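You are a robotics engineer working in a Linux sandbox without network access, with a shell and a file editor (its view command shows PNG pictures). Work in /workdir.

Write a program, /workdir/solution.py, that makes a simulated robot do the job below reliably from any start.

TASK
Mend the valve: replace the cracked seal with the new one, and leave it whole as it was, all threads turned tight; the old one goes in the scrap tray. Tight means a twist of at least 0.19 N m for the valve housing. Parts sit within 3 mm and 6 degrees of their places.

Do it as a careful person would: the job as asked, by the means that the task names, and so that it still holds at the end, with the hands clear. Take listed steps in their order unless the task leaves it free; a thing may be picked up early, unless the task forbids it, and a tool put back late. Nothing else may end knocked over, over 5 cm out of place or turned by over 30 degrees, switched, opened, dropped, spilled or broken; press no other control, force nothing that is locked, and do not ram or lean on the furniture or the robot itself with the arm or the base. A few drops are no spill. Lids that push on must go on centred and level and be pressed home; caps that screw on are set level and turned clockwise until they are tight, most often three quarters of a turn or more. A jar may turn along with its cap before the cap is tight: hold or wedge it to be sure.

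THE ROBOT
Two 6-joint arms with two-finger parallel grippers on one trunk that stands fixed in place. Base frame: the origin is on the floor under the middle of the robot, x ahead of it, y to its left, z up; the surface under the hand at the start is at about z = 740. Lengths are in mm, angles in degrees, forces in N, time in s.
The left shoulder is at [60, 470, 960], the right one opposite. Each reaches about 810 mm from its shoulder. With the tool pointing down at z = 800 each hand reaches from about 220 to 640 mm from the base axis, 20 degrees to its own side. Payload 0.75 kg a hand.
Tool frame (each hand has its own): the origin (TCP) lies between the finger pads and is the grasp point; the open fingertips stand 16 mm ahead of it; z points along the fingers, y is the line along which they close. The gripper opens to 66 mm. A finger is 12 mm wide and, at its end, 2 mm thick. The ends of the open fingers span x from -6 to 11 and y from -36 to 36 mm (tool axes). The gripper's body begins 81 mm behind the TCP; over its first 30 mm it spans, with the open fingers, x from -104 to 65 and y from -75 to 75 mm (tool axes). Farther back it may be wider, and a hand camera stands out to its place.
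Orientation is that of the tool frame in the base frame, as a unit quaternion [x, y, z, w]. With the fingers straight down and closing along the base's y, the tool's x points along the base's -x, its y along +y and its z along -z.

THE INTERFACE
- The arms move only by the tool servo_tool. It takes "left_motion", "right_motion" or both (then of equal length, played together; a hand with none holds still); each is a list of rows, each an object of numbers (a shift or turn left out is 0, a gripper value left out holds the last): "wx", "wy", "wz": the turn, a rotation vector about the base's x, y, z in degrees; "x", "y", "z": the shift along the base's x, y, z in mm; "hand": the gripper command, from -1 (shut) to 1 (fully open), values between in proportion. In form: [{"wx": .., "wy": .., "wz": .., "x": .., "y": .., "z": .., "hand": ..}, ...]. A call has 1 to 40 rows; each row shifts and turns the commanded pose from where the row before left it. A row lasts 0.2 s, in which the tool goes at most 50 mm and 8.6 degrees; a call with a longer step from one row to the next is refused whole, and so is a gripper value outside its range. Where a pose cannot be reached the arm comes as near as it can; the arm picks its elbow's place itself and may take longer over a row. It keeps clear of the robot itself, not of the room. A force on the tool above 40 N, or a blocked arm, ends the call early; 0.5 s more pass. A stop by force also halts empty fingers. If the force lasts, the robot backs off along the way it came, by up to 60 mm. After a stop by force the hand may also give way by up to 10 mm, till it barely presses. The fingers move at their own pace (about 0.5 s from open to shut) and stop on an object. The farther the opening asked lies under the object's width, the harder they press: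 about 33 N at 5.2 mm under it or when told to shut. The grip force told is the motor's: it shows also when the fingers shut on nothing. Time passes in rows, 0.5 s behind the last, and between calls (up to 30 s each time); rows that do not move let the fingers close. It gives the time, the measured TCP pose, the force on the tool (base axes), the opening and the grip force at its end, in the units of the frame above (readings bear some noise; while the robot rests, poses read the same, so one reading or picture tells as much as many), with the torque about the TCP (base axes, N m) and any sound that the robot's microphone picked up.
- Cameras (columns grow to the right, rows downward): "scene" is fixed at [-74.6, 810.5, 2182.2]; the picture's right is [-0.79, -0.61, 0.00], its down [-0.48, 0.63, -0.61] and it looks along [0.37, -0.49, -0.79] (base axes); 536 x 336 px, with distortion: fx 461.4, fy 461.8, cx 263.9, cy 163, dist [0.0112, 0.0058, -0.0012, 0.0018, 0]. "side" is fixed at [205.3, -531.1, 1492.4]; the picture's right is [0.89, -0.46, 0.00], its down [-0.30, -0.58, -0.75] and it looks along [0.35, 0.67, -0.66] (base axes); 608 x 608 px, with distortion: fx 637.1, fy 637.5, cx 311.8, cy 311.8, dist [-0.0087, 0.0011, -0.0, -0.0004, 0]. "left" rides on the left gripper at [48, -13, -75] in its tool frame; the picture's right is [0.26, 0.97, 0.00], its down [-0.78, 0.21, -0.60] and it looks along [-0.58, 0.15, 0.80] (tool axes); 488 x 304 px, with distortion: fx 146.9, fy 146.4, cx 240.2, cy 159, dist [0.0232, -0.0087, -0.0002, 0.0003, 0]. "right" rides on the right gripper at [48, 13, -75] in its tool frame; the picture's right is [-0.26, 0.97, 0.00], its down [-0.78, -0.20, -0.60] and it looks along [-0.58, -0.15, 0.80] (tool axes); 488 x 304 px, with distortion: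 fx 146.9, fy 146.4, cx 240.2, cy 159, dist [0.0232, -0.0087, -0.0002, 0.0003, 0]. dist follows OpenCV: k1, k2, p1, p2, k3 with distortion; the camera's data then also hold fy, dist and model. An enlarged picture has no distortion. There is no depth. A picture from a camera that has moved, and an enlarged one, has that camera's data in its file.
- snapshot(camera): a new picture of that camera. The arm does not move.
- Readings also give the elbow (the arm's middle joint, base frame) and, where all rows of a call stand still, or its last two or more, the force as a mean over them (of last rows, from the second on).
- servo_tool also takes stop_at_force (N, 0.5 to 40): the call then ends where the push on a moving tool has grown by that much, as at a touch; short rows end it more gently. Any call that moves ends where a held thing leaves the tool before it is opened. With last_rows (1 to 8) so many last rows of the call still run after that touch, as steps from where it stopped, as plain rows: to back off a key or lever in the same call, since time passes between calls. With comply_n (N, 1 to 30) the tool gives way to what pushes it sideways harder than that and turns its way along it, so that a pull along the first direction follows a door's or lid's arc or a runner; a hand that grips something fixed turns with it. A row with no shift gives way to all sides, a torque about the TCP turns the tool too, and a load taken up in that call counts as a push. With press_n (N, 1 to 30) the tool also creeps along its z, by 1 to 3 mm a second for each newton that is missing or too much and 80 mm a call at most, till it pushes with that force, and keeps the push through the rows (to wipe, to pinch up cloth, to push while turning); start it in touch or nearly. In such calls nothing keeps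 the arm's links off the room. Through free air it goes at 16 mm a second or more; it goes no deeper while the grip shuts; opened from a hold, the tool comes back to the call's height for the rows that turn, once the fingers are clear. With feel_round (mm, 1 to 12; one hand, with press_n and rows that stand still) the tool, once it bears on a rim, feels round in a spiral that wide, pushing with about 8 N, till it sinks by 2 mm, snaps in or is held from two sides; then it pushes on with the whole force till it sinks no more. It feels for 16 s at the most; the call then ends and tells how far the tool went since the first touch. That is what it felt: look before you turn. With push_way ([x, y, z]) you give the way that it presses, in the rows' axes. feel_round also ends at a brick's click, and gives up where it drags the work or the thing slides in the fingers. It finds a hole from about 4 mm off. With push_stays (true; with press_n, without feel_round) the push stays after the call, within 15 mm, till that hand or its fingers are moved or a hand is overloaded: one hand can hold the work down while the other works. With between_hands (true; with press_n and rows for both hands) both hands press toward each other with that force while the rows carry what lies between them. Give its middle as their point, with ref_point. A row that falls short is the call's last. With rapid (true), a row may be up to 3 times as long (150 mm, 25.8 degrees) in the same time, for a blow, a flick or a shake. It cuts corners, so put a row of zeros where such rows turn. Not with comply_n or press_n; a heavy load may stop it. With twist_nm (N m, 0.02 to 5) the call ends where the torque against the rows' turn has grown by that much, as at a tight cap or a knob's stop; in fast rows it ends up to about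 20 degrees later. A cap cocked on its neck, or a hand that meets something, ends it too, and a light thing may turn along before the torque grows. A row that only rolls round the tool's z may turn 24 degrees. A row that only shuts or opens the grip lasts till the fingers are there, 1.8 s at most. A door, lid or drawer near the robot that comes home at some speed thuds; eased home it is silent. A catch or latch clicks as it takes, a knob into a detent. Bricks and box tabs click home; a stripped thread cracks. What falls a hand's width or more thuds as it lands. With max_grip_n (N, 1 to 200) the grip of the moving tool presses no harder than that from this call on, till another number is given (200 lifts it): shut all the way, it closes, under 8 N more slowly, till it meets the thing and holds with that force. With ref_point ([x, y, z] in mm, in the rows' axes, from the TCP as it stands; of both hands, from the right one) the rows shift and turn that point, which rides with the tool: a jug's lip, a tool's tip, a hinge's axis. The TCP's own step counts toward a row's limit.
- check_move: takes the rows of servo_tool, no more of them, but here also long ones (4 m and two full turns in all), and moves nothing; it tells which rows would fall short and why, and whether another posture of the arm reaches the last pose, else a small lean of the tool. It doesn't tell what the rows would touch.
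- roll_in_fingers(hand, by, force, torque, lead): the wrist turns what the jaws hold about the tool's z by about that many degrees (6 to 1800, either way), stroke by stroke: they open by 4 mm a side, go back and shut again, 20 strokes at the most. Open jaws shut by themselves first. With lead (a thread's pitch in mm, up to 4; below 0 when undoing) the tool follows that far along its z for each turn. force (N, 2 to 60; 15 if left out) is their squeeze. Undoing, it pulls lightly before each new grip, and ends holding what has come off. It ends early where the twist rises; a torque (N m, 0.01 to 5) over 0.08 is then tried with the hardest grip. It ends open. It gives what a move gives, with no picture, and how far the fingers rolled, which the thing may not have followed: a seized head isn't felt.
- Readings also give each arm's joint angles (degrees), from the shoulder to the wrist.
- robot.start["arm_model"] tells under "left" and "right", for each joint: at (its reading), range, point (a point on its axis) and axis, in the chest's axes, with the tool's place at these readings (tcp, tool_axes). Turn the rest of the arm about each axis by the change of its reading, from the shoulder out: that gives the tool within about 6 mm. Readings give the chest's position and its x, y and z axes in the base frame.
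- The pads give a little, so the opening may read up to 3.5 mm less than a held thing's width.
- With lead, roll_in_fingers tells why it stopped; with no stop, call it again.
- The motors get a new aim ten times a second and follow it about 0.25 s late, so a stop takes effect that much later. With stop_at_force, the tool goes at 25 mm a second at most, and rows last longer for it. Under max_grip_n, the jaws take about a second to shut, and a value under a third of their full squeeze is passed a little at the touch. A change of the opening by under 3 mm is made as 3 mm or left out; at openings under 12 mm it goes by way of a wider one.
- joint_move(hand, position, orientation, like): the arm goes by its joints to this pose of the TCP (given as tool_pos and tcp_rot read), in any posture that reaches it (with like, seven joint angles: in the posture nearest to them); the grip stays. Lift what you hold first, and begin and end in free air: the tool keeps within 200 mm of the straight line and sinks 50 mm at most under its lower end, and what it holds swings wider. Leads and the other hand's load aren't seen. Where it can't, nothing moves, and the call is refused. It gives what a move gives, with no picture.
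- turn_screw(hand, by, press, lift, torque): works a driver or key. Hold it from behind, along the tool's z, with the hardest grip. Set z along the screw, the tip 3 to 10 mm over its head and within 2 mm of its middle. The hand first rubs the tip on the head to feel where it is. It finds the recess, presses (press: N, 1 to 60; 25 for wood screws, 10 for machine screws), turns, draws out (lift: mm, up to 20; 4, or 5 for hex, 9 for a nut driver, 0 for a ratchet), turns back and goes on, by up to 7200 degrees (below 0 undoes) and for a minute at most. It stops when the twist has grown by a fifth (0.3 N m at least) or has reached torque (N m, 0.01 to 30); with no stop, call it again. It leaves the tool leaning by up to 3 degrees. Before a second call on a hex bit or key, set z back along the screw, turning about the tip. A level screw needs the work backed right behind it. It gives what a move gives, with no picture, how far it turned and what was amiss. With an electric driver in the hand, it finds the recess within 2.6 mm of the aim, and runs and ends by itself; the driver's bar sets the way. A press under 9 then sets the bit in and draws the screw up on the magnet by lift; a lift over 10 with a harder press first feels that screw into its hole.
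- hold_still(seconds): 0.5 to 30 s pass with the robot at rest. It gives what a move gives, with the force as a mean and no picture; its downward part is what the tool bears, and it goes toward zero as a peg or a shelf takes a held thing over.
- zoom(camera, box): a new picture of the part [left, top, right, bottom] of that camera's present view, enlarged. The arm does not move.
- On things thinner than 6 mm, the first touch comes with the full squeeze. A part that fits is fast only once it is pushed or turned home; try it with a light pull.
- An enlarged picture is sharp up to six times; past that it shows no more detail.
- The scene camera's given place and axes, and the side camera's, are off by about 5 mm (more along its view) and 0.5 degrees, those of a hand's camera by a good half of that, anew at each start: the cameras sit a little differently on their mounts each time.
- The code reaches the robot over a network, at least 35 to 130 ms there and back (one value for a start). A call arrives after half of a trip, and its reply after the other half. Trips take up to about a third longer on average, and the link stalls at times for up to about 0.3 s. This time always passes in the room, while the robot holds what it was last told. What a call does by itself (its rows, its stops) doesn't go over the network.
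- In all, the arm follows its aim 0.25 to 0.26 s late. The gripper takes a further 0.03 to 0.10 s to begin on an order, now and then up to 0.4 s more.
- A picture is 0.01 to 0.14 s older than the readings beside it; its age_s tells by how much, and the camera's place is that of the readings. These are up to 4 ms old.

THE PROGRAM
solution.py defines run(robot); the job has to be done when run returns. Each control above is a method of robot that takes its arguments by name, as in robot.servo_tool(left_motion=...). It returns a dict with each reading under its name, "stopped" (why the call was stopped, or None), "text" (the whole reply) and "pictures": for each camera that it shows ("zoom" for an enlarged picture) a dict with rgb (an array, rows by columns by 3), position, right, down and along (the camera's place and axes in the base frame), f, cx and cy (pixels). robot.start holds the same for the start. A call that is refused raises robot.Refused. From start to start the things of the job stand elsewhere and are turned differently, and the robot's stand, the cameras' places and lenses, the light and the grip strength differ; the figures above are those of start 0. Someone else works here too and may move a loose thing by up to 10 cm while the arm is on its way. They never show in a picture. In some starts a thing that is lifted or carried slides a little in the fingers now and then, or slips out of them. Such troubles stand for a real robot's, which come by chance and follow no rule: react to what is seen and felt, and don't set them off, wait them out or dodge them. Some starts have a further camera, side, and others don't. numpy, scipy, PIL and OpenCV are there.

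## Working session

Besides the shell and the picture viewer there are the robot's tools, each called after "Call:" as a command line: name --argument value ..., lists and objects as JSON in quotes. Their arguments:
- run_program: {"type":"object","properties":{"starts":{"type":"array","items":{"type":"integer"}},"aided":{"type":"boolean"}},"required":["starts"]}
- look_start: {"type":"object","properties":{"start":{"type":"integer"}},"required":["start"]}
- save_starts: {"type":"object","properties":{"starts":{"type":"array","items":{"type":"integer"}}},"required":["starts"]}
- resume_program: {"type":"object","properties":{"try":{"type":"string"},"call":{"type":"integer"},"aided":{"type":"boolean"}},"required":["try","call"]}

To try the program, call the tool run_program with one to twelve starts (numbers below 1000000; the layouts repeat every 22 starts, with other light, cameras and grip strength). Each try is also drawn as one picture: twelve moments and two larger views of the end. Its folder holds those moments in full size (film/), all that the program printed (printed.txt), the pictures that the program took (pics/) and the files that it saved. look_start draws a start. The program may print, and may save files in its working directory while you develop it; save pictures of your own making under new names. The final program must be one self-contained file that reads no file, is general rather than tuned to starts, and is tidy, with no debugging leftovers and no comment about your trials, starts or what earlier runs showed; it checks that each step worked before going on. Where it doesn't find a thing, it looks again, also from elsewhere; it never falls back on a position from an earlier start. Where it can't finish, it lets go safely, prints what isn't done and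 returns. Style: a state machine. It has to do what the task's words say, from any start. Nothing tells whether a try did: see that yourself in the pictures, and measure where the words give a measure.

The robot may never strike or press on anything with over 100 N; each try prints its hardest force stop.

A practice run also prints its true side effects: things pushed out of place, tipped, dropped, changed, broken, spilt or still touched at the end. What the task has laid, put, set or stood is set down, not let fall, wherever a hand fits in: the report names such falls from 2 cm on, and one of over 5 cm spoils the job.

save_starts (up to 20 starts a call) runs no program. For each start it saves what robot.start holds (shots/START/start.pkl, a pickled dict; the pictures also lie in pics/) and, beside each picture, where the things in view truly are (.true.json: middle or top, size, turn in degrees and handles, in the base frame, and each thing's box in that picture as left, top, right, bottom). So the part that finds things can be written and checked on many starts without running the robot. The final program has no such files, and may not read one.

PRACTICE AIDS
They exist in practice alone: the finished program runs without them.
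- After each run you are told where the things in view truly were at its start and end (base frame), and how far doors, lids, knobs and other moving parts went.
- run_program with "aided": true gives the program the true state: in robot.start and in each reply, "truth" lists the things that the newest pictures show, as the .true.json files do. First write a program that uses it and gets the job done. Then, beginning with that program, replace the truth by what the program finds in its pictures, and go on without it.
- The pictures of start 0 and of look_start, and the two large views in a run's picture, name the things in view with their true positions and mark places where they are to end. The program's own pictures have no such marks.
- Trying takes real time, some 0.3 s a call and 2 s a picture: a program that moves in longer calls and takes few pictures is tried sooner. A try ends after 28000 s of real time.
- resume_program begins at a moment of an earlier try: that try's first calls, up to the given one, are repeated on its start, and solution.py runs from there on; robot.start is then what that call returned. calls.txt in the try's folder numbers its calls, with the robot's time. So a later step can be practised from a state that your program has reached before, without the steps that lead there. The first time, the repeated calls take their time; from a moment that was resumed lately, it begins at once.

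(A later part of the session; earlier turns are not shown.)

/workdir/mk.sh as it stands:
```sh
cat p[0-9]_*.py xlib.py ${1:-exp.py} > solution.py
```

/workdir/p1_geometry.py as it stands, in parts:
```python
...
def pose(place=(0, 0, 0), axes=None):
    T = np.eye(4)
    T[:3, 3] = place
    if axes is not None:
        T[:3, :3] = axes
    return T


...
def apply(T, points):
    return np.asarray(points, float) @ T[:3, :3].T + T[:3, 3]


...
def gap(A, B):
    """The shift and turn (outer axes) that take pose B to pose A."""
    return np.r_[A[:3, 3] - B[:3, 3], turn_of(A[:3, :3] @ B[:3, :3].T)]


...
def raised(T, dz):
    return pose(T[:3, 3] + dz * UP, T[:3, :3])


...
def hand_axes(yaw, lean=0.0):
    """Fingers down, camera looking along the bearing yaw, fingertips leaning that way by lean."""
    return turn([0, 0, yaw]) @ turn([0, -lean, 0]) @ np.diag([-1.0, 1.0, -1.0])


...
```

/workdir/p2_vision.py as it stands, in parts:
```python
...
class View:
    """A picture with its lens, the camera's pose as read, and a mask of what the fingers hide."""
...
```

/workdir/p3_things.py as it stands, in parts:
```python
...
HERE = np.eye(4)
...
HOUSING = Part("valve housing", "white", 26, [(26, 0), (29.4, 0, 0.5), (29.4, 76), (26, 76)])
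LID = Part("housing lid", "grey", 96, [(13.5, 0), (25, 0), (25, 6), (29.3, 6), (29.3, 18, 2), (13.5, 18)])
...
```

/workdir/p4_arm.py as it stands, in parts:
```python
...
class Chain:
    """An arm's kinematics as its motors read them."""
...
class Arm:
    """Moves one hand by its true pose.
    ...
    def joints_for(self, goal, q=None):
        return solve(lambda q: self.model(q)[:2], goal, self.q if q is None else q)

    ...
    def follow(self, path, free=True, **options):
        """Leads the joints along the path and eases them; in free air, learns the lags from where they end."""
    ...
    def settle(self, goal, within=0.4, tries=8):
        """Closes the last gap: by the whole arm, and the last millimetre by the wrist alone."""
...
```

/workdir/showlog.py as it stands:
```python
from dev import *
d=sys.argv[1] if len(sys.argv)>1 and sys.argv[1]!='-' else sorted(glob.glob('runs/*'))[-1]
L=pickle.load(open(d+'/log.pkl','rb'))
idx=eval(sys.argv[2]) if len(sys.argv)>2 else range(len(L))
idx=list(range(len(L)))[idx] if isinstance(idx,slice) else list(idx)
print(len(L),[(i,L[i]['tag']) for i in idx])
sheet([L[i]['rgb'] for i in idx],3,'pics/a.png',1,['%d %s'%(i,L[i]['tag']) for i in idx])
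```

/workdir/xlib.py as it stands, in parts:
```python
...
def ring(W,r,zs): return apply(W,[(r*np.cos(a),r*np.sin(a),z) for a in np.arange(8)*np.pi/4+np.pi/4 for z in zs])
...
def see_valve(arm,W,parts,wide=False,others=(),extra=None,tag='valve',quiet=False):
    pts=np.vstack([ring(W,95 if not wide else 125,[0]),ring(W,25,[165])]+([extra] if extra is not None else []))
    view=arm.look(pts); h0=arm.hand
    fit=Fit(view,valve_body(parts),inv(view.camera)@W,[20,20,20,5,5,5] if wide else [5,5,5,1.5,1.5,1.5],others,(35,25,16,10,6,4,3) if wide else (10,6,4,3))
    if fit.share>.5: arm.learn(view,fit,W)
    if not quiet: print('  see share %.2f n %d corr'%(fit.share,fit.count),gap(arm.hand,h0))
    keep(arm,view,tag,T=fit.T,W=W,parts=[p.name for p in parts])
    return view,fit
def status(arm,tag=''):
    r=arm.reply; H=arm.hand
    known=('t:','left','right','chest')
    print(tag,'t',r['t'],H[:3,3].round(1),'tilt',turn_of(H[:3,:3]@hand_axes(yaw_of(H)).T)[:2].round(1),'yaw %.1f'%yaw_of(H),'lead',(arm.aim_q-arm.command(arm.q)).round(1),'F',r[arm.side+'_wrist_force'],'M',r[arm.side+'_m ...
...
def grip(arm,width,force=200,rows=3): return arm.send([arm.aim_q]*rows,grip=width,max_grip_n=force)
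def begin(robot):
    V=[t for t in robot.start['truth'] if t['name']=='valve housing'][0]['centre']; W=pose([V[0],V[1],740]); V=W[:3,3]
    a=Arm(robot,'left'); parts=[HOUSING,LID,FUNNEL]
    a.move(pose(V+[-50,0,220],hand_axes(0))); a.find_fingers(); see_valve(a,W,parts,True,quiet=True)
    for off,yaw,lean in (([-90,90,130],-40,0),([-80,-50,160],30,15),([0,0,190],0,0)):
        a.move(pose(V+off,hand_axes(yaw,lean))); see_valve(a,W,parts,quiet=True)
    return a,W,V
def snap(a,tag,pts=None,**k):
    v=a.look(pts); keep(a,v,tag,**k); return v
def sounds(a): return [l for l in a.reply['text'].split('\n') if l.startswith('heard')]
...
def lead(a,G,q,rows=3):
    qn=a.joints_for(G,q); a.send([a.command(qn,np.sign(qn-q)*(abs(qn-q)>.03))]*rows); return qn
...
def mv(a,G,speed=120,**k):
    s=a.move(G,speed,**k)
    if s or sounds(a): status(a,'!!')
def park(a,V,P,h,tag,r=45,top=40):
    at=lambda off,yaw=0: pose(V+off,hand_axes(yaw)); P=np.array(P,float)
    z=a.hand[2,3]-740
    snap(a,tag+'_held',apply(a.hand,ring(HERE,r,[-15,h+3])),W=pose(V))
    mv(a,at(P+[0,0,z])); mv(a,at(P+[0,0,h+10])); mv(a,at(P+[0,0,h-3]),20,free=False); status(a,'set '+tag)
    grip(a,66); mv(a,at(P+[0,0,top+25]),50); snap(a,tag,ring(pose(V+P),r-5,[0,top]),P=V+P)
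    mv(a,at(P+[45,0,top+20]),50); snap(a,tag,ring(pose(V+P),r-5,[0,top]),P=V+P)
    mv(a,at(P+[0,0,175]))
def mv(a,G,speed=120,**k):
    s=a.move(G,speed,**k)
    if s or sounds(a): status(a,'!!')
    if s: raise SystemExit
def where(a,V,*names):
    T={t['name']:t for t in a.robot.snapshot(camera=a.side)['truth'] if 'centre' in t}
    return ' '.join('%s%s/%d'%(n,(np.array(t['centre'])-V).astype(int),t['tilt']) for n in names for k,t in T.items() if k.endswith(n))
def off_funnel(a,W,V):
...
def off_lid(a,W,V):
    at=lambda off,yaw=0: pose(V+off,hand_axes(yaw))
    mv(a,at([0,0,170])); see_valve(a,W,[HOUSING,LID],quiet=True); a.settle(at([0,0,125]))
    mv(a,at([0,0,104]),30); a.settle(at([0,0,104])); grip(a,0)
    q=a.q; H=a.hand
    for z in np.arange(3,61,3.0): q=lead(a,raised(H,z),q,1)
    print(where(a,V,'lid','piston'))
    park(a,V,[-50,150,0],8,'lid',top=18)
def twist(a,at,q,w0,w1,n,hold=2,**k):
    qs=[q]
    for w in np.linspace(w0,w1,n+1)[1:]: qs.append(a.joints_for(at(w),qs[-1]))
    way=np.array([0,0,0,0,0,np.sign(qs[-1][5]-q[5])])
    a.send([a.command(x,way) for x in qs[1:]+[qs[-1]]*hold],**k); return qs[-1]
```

```bash
cd /workdir && cat >> xlib.py <<'EOF'
class Counted:
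    def __init__(s,robot,n=0): s.r=robot; s.n=n; s.start=robot.start; s.Refused=robot.Refused
    def __getattr__(s,k):
        if k.startswith('__') or k=='r': raise AttributeError(k)
        f=getattr(s.r,k)
        def g(*a,**kw):
            s.n+=1; return f(*a,**kw)
        return g
def save(a,name,**k):
    d={x:y for x,y in a.__dict__.items() if x not in ('robot','chain','lens')}
    pickle.dump((d,a.chain.__dict__,a.lens.__dict__,k,a.robot.n),open(name+'.pkl','wb')); print('saved',name,'at call',a.robot.n)
def restore(robot,path):
    d,c,l,k,n=pickle.load(open(path,'rb')); a=Arm.__new__(Arm); a.__dict__=d; a.robot=Counted(robot,n)
    a.chain=Chain.__new__(Chain); a.chain.__dict__=c; a.lens=View.__new__(View); a.lens.__dict__=l; return a,k
def rise_to(a,G,step=3):
    q=a.q; H=a.hand; n=int((G[2,3]-H[2,3])/step)+1; qs=[q]
    for z in np.linspace(H[2,3],G[2,3],n+1)[1:]: qs.append(a.joints_for(raised(G,z-G[2,3]),qs[-1]))
    for i in range(1,n+1,10):
        if a.follow(qs[i:i+10],free=False) or sounds(a): status(a,'!!')
EOF
cat > exp.py <<'EOF'
def run(robot):
    a,W,V=begin(Counted(robot))
    at=lambda off,yaw=0: pose(V+off,hand_axes(yaw))
    off_funnel(a,W,V); off_lid(a,W,V)
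    mv(a,at([0,0,170])); see_valve(a,W,[HOUSING]); mv(a,at([0,0,150],-50)); see_valve(a,W,[HOUSING]); a.settle(at([0,0,115],-50))
    mv(a,at([0,0,88],-60),30)
    for k in range(9):
        a.settle(at([0,0,88],-60)); grip(a,0); q=twist(a,lambda w:at([0,0,88],w),a.q,-60,60 if k!=6 else 0,20)
        if k==6: break
        grip(a,66); q=twist(a,lambda w:at([0,0,88],w),a.q,60,-60,20)
    for z in (98,118,138,158,178,198,210):
        rise_to(a,at([0,0,z])); print(z,where(a,V,'housing','piston','float','collar','cracked seal'))
    park(a,V,[-100,260,0],56,'housing',top=76); print(where(a,V,'housing'))
    for off,yaw,lean in (([-90,60,110],-30,0),([-80,-50,100],30,15),([-50,0,150],0,0),([0,0,150],0,0)):
        mv(a,at([off[0],off[1],170],yaw)); mv(a,pose(V+off,hand_axes(yaw,lean))); v=snap(a,'float_on',np.vstack([ring(W,88,[0]),ring(W,15,[140])]),W=W); v=snap(a,'float_on_z',ring(W,35,[26,135]),W=W); mv(a,at([off[0],off[1],170],yaw))
    print([ (t['name'],t['centre'],t['size']) for t in robot.snapshot(camera='left')['truth'] if 'size' in t])
    save(a,'bare',W=W)
EOF
sh mk.sh
```

```text
(no output)
```

Call:
run_program --starts '[1]' --aided true

```text
start 1: the program crashed; ended at 325 s after 189 calls; force stops 0; side effects: none; picture: runs/021_start1/film.png
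truly, at the start (base frame, mm): valve piston middle [520.0, 310.0, 822.0], turned -90.0 degrees; new seal middle [532.0, 38.0, 762.0], turned -80.0 degrees; valve housing middle [520.0, 310.0, 804.0], turned -90.0 degrees; housing lid middle [520.0, 310.0, 845.0], turned -90.0 degrees; overflow funnel middle [520.0, 310.0, 884.0], turned -90.0 degrees; cracked seal middle [520.0, 310.0, 789.0], turned -90.0 degrees; scrap top [520.0, -180.0, 744.0], turned -90.0 degrees; seal stand middle [532.0, 38.0, 753.0], turned -80.0 degrees; scrap tray middle [520.0, -180.0, 752.0], turned -90.0 degrees
truly, at the end (base frame, mm): valve piston middle [520.0, 311.0, 822.0], turned -90.0 degrees; new seal middle [532.0, 38.0, 762.0], turned -80.0 degrees; backing collar middle [520.0, 311.0, 799.0], turned -90.0 degrees; valve float middle [520.0, 312.0, 819.0], turned -90.0 degrees; valve housing middle [423.0, 571.0, 778.0], turned -28.0 degrees; housing lid middle [473.0, 460.0, 749.0], turned -90.0 degrees; overflow funnel middle [372.0, 439.0, 759.0], turned -90.0 degrees; cracked seal middle [520.0, 311.0, 789.0], turned -90.0 degrees; scrap top [520.0, -180.0, 744.0], turned -90.0 degrees; seal stand middle [532.0, 38.0, 753.0], turned -80.0 degrees; leaflet middle [760.0, 78.0, 873.0], turned -92.0 degrees; scrap tray middle [520.0, -180.0, 752.0], turned -90.0 degrees
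funnel 9.0 funnel[  2  -1 177]/0 piston[ 0  1 82]/0 lid[  0   0 105]/0
set funnel t 53.8 [370.2 440.1 763.3] tilt [-0.1  0.1] yaw -0.2 lead [ 0.1  0.5  0.1 -0.2 -0.7  0.5] F [-4.6, -0.2, 7.5] M [0.11, -0.17, -0.02] w 35.7 28.8  
lid[  0   0 163]/0 piston[ 0  1 82]/0
set lid t 113.1 [471.8 459.6 747.5] tilt [ 0.1 -0.2] yaw -0.2 lead [-0.1  0.2  0.2  0.1 -0.2  0.1] F [-2.7, 1.0, 3.0] M [-0.07, 0.15, 0.02] w 57.4 29.8  
  see share 0.89 n 232 corr [ 0.24  0.11  0.   -0.01  0.05 -0.01]
  see share 0.85 n 203 corr [ 0.35 -0.47  0.11  0.11  0.03 -0.03]
98 housing[ 1  0 78]/1 piston[ 0  1 82]/0 float[ 0  2 79]/0 cracked seal[ 0  1 49]/0
118 housing[ 1  0 98]/1 piston[ 0  1 82]/0 float[ 0  2 79]/0 cracked seal[ 0  1 49]/0
138 housing[  0   1 118]/1 piston[ 0  1 82]/0 float[ 0  2 79]/0 cracked seal[ 0  1 49]/0
158 housing[  1   0 139]/1 piston[ 0  1 82]/0 float[ 0  2 79]/0 cracked seal[ 0  1 49]/0
178 housing[  0   1 157]/1 piston[ 0  1 82]/0 float[ 0  2 79]/0 cracked seal[ 0  1 49]/0
198 housing[  0   0 177]/1 piston[ 0  1 82]/0 float[ 0  2 79]/0 cracked seal[ 0  1 49]/0
210 housing[  0   1 190]/1 piston[ 0  1 82]/0 float[ 0  2 79]/0 cracked seal[ 0  1 49]/0
set housing t 286.1 [422.5 570.8 796.3] tilt [-0.  -0.1] yaw -0.1 lead [ 0.1  0.2  0.6 -0.1 -0.6  0.2] F [2.8, 0.3, 6.7] M [-0.36, 0.21, -0.06] w 58.2 28.9  
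housing[-97 261  38]/0
Traceback (most recent call last):
  File "solution.py", line 732, in run
    print([ (t['name'],t['centre'],t['size']) for t in robot.snapshot(camera='left')['truth'] if 'size' in t])
                       ~^^^^^^^^^^
KeyError: 'centre'
```

```bash
cd /workdir && python3 showlog.py - 'slice(-12,None)'; head -12 $(ls -d runs/* | tail -1)/printed.txt | cut -c1-200
```

```text
25 [(13, 'valve'), (14, 'housing_held'), (15, 'housing'), (16, 'housing'), (17, 'float_on'), (18, 'float_on_z'), (19, 'float_on'), (20, 'float_on_z'), (21, 'float_on'), (22, 'float_on_z'), (23, 'float_on'), (24, 'float_on_z')]
funnel 9.0 funnel[  2  -1 177]/0 piston[ 0  1 82]/0 lid[  0   0 105]/0
set funnel t 53.8 [370.2 440.1 763.3] tilt [-0.1  0.1] yaw -0.2 lead [ 0.1  0.5  0.1 -0.2 -0.7  0.5] F [-4.6, -0.2, 7.5] M [0.11, -0.17, -0.02] w 35.7 28.8  
lid[  0   0 163]/0 piston[ 0  1 82]/0
set lid t 113.1 [471.8 459.6 747.5] tilt [ 0.1 -0.2] yaw -0.2 lead [-0.1  0.2  0.2  0.1 -0.2  0.1] F [-2.7, 1.0, 3.0] M [-0.07, 0.15, 0.02] w 57.4 29.8  
  see share 0.89 n 232 corr [ 0.24  0.11  0.   -0.01  0.05 -0.01]
  see share 0.85 n 203 corr [ 0.35 -0.47  0.11  0.11  0.03 -0.03]
98 housing[ 1  0 78]/1 piston[ 0  1 82]/0 float[ 0  2 79]/0 cracked seal[ 0  1 49]/0
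118 housing[ 1  0 98]/1 piston[ 0  1 82]/0 float[ 0  2 79]/0 cracked seal[ 0  1 49]/0
138 housing[  0   1 118]/1 piston[ 0  1 82]/0 float[ 0  2 79]/0 cracked seal[ 0  1 49]/0
158 housing[  1   0 139]/1 piston[ 0  1 82]/0 float[ 0  2 79]/0 cracked seal[ 0  1 49]/0
178 housing[  0   1 157]/1 piston[ 0  1 82]/0 float[ 0  2 79]/0 cracked seal[ 0  1 49]/0
198 housing[  0   0 177]/1 piston[ 0  1 82]/0 float[ 0  2 79]/0 cracked seal[ 0  1 49]/0
```

View /workdir/pics/a.png

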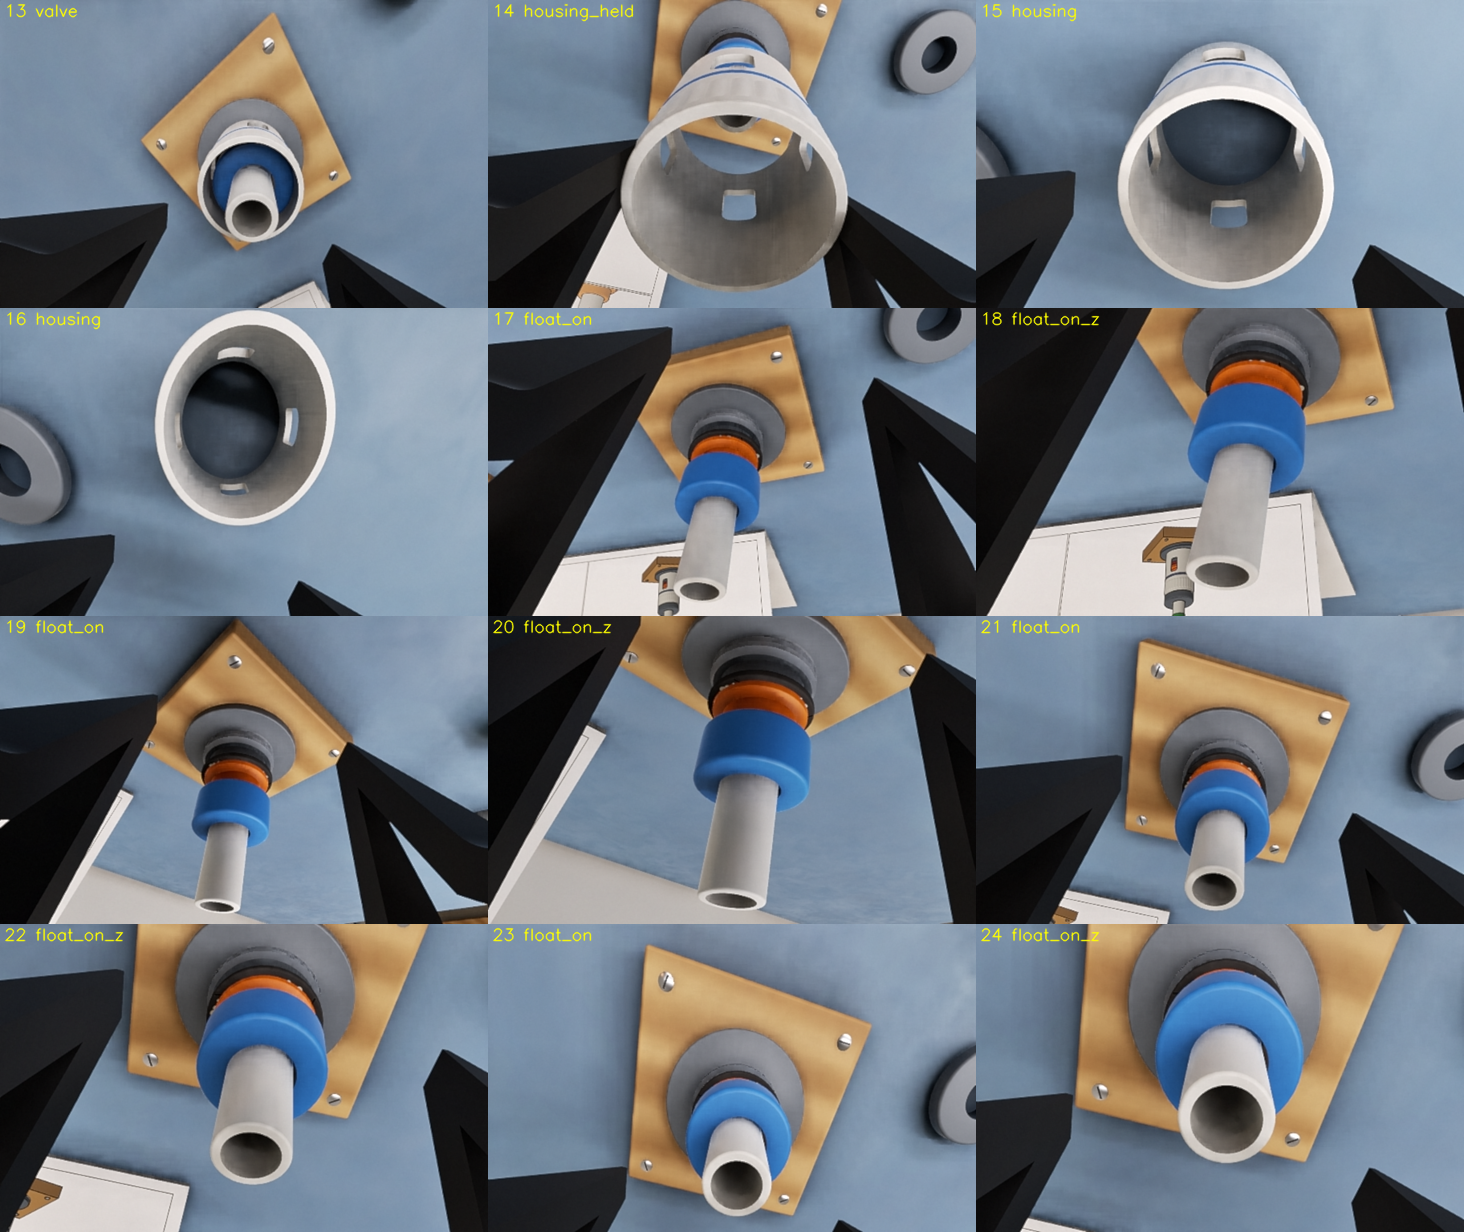

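```bash
cd /workdir && python3 - <<'EOF'
s=open('exp.py').read()
a=s.index("    for z in (98,")
s=s[:a]+'''    rise_to(a,at([0,0,210]))
    park(a,V,[-100,260,0],56,'housing',top=76)
    mv(a,at([-50,0,170])); see_valve(a,W,[]); 
    print([ (t['name'],t['size']) for t in robot.snapshot(camera='left')['truth'] if 'size' in t])
    save(a,'bare',W=W)
    def views(tag):
        for off,yaw,lean in (([-90,60,100],-30,0),([-80,-50,70],30,25),([0,0,150],0,0)):
            mv(a,at([off[0],off[1],160],yaw)); mv(a,pose(V+off,hand_axes(yaw,lean))); v=snap(a,tag,np.vstack([ring(W,88,[0]),ring(W,15,[140])]),W=W); mv(a,at([off[0],off[1],160],yaw))
    for name,zg,seat,top,P,force in (('float',75,67,24,[-190,220,0],200),('collar',58,51,16,[-130,-110,0],200),('cracked seal',46,47,4,[-130,-200,0],10)):
        mv(a,at([0,0,150])); see_valve(a,W,[]); a.settle(at([0,0,150])); mv(a,at([0,0,zg+10]),40); a.settle(at([0,0,zg+10])); mv(a,at([0,0,zg]),20); a.settle(at([0,0,zg]))
        grip(a,0,force,6); status(a,'grip'); snap(a,name+'_grip',ring(W,35,[seat,seat+top]),W=W)
        for z in (zg+5,zg+20,zg+50,160):
            rise_to(a,at([0,0,z])); print(z,where(a,V,name,'piston'),end=' | ')
        print()
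        park(a,V,P,max(zg-seat,4),name,top=top,r=40); print(where(a,V,name))
        views('no '+name)
    save(a,'empty',W=W)
'''
open('exp.py','w').write(s)
s=open('xlib.py').read()
s=s.replace("status(a,'set '+tag)","pass")
open('xlib.py','w').write(s)
EOF
sh mk.sh
```

```text
(no output)
```

Call:
run_program --starts '[1]' --aided true

```text
start 1: the program ran to its end; ended at 544 s after 300 calls; force stops 0; side effects: none; picture: runs/022_start1/film.png
truly, at the start (base frame, mm): valve piston middle [520.0, 310.0, 822.0], turned -90.0 degrees; new seal middle [532.0, 38.0, 762.0], turned -80.0 degrees; valve housing middle [520.0, 310.0, 804.0], turned -90.0 degrees; housing lid middle [520.0, 310.0, 845.0], turned -90.0 degrees; overflow funnel middle [520.0, 310.0, 884.0], turned -90.0 degrees; cracked seal middle [520.0, 310.0, 789.0], turned -90.0 degrees; scrap top [520.0, -180.0, 744.0], turned -90.0 degrees; seal stand middle [532.0, 38.0, 753.0], turned -80.0 degrees; scrap tray middle [520.0, -180.0, 752.0], turned -90.0 degrees
truly, at the end (base frame, mm): valve piston middle [517.0, 398.0, 770.0], turned 168.0 degrees; new seal middle [532.0, 38.0, 762.0], turned -80.0 degrees; backing collar middle [516.0, 391.0, 772.0], turned 169.0 degrees; valve float middle [518.0, 410.0, 766.0], turned 154.0 degrees; valve housing middle [424.0, 570.0, 778.0], turned -31.0 degrees; housing lid middle [475.0, 485.0, 749.0], turned -140.0 degrees; overflow funnel middle [373.0, 440.0, 759.0], turned -90.0 degrees; cracked seal middle [514.0, 367.0, 783.0], turned 168.0 degrees; scrap top [520.0, -180.0, 744.0], turned -90.0 degrees; seal stand middle [532.0, 38.0, 753.0], turned -80.0 degrees; leaflet middle [760.0, 78.0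, 873.0], turned -92.0 degrees; scrap tray middle [520.0, -180.0, 752.0], turned -90.0 degrees
funnel 4.0 funnel[  0   0 177]/0 piston[ 0  1 82]/0 lid[  0   0 105]/0
lid[ -2   1 162]/0 piston[  0   2 135]/1
  see share 0.83 n 216 corr [ 1.03 -0.26  0.13 -0.04 -0.08  0.  ]
  see share 0.79 n 185 corr [ 0.12 -0.65  0.29  0.12  0.06 -0.03]
  see share 0.68 n 169 corr [-0.19  0.14  0.05 -0.    0.   -0.  ]
[('valve piston', [32.0, 32.0, 106.0]), ('new seal', [50.0, 50.0, 4.0]), ('backing collar', [44.0, 44.0, 16.0]), ('valve float', [48.0, 48.0, 24.0]), ('valve housing', [59.0, 59.0, 76.0]), ('housing lid', [59.0, 59.0, 18.0]), ('overflow funnel', [38.0, 36.0, 38.0]), ('cracked seal', [50.0, 50.0, 4.0]), ('scrap', [124.0, 94.0]), ('seal stand', [64.0, 64.0, 27.0]), ('scrap tray', [130.0, 100.0, 25.0]), ('leaflet', [420.0, 193.0, 265.0])]
saved bare at call 155
  see share 0.74 n 155 corr [ 0.76  0.39  0.64 -0.17  0.   -0.01]
grip t 319.1 [520.7 310.1 814.8] tilt [-0.6 -0.2] yaw 0.1 lead [ 0.1  0.  -0.  -0.1  0.2  0.1] F [1.9, -0.6, -2.0] M [-0.04, -0.33, 0.0] w 0.0 21.7  
80 float[-1 98 26]/110 piston[-2 85 30]/112 | 95 float[-1 98 26]/110 piston[-2 85 30]/112 | 125 float[-1 98 26]/110 piston[-2 85 30]/112 | 160 float[-1 98 26]/110 piston[-2 85 30]/112 | 

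  see share 0.77 n 157 corr [ 0.48 -0.73  0.01  0.2   0.08 -0.  ]
grip t 393.9 [520.2 309.7 799.9] tilt [-0.   0.1] yaw 0.2 lead [-0.   0.   0.1 -0.  -0.1  0. ] F [-6.4, 2.6, -1.3] M [-0.03, -0.31, -0.02] w 0.0 22.3  
63 collar[-4 79 32]/110 piston[-2 85 30]/112 | 78 collar[-4 79 32]/110 piston[-2 85 30]/112 | 108 collar[-4 79 32]/110 piston[-2 85 30]/112 | 160 collar[-4 79 32]/110 piston[-2 85 30]/112 | 

  see share 0.73 n 149 corr [-0.58  0.08 -0.02  0.    0.06  0.  ]
grip t 480.8 [520.2 310.1 787.5] tilt [0.3 0.1] yaw 0.0 lead [-0.  -0.   0.2  0.1 -0.2 -0.2] F [-5.0, 1.3, 0.1] M [0.0, -0.27, -0.05] w 41.6 8.8  
51 cracked seal[-6 57 43]/113 piston[-3 88 30]/112 | !! t 485.3 [521.1 309.5 803.3] tilt [-0.2 -0.1] yaw 0.2 lead [0. 0. 0. 0. 0. 0.] F [7.5, -2.5, 0.2] M [0.16, 0.25, 0.02] w 21.1 0.0 stopped in row 7 (left hand): the held thing left the tool; the commanded pose is now the measured one ['stopped in row 7 (left hand): the held thing left the tool; the commanded pose is now the measured one']
66 cracked seal[-6 57 43]/113 piston[-3 88 30]/112 | 96 cracked seal[-6 57 43]/113 piston[-3 88 30]/112 | 160 cracked seal[-6 57 43]/113 piston[-3 88 30]/112 | 
cracked seal[-6 57 43]/113
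saved empty at call 299
```

```bash
cd /workdir && python3 showlog.py - 'slice(-16,None)'; head -12 $(ls -d runs/* | tail -1)/printed.txt | cut -c1-400
```

```text
42 [(26, 'valve'), (27, 'collar_grip'), (28, 'collar_held'), (29, 'collar'), (30, 'collar'), (31, 'no collar'), (32, 'no collar'), (33, 'no collar'), (34, 'valve'), (35, 'cracked seal_grip'), (36, 'cracked seal_held'), (37, 'cracked seal'), (38, 'cracked seal'), (39, 'no cracked seal'), (40, 'no cracked seal'), (41, 'no cracked seal')]
funnel 4.0 funnel[  0   0 177]/0 piston[ 0  1 82]/0 lid[  0   0 105]/0
lid[ -2   1 162]/0 piston[  0   2 135]/1
  see share 0.83 n 216 corr [ 1.03 -0.26  0.13 -0.04 -0.08  0.  ]
  see share 0.79 n 185 corr [ 0.12 -0.65  0.29  0.12  0.06 -0.03]
  see share 0.68 n 169 corr [-0.19  0.14  0.05 -0.    0.   -0.  ]
[('valve piston', [32.0, 32.0, 106.0]), ('new seal', [50.0, 50.0, 4.0]), ('backing collar', [44.0, 44.0, 16.0]), ('valve float', [48.0, 48.0, 24.0]), ('valve housing', [59.0, 59.0, 76.0]), ('housing lid', [59.0, 59.0, 18.0]), ('overflow funnel', [38.0, 36.0, 38.0]), ('cracked seal', [50.0, 50.0, 4.0]), ('scrap', [124.0, 94.0]), ('seal stand', [64.0, 64.0, 27.0]), ('scrap tray', [130.0, 100.0, 25.0
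saved bare at call 155
  see share 0.74 n 155 corr [ 0.76  0.39  0.64 -0.17  0.   -0.01]
grip t 319.1 [520.7 310.1 814.8] tilt [-0.6 -0.2] yaw 0.1 lead [ 0.1  0.  -0.  -0.1  0.2  0.1] F [1.9, -0.6, -2.0] M [-0.04, -0.33, 0.0] w 0.0 21.7  
80 float[-1 98 26]/110 piston[-2 85 30]/112 | 95 float[-1 98 26]/110 piston[-2 85 30]/112 | 125 float[-1 98 26]/110 piston[-2 85 30]/112 | 160 float[-1 98 26]/110 piston[-2 85 30]/112 | 

  see share 0.77 n 157 corr [ 0.48 -0.73  0.01  0.2   0.08 -0.  ]
```

View /workdir/pics/a.png

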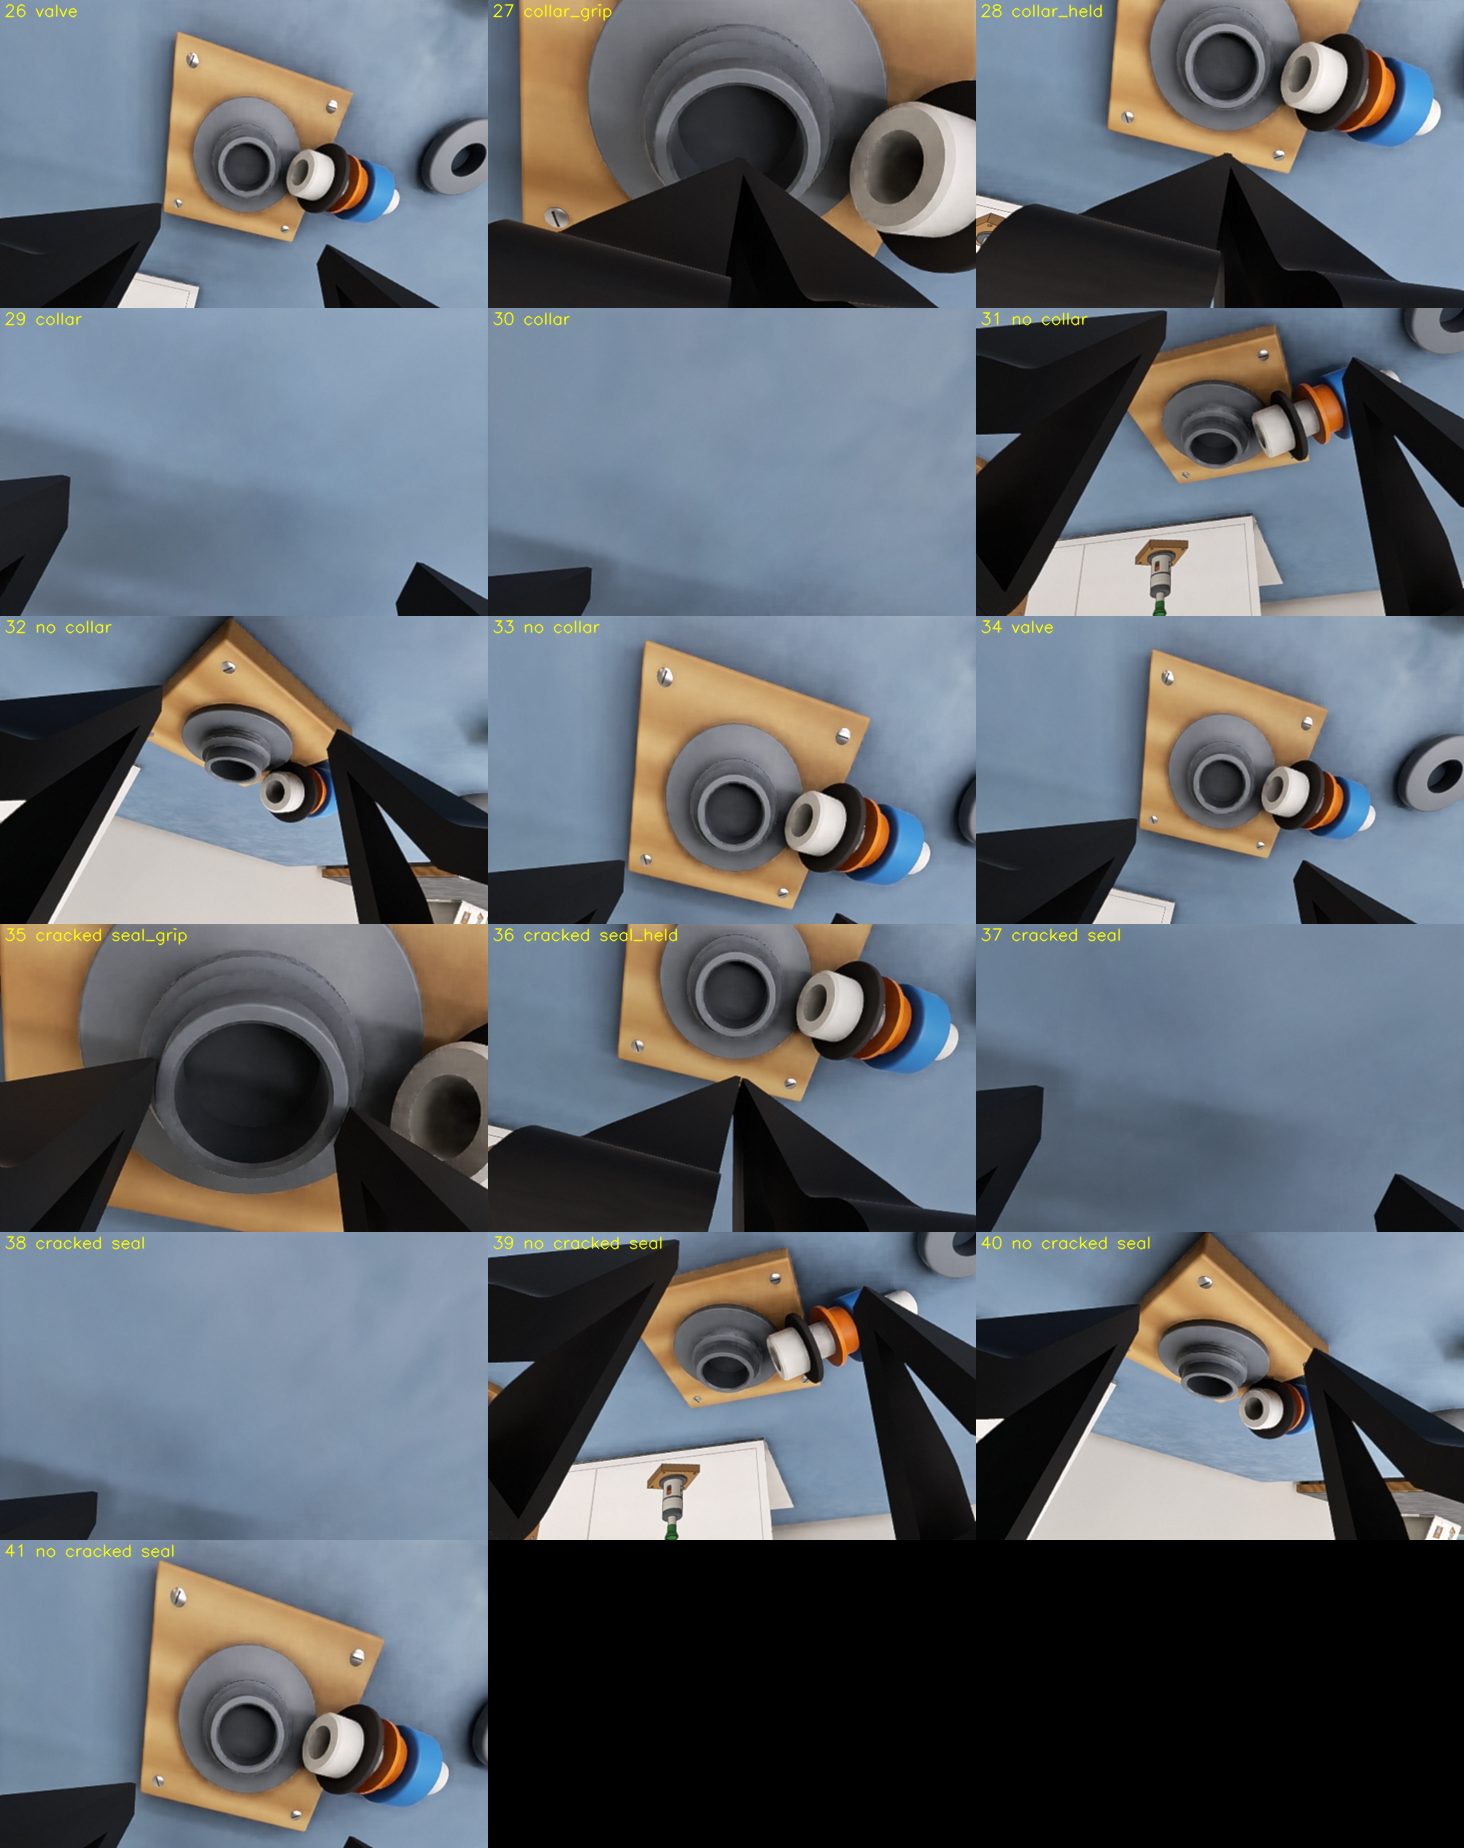

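```bash
cd /workdir && cat > exp.py <<'EOF'
def run(robot):
    a,W,V=begin(Counted(robot))
    at=lambda off,yaw=0: pose(V+off,hand_axes(yaw))
    off_funnel(a,W,V)
    mv(a,at([0,0,170])); see_valve(a,W,[HOUSING,LID],quiet=True); a.settle(at([0,0,125]))
    mv(a,at([0,0,104]),30); a.settle(at([0,0,104])); grip(a,0); print(where(a,V,'lid','piston'),sounds(a))
    q=a.q; H=a.hand
    for z in np.arange(3,46,3.0):
        q=lead(a,raised(H,z),q,1); s=sounds(a)
        if z%6==0 or s: print(z,gap(a.hand,H)[:2].round(1),where(a,V,'lid','piston'),s or '')
    snap(a,'lid_held',apply(a.hand,ring(HERE,25,[-20,13])),W=W); save(a,'up',W=W)
EOF
sh mk.sh
```

```text
(no output)
```

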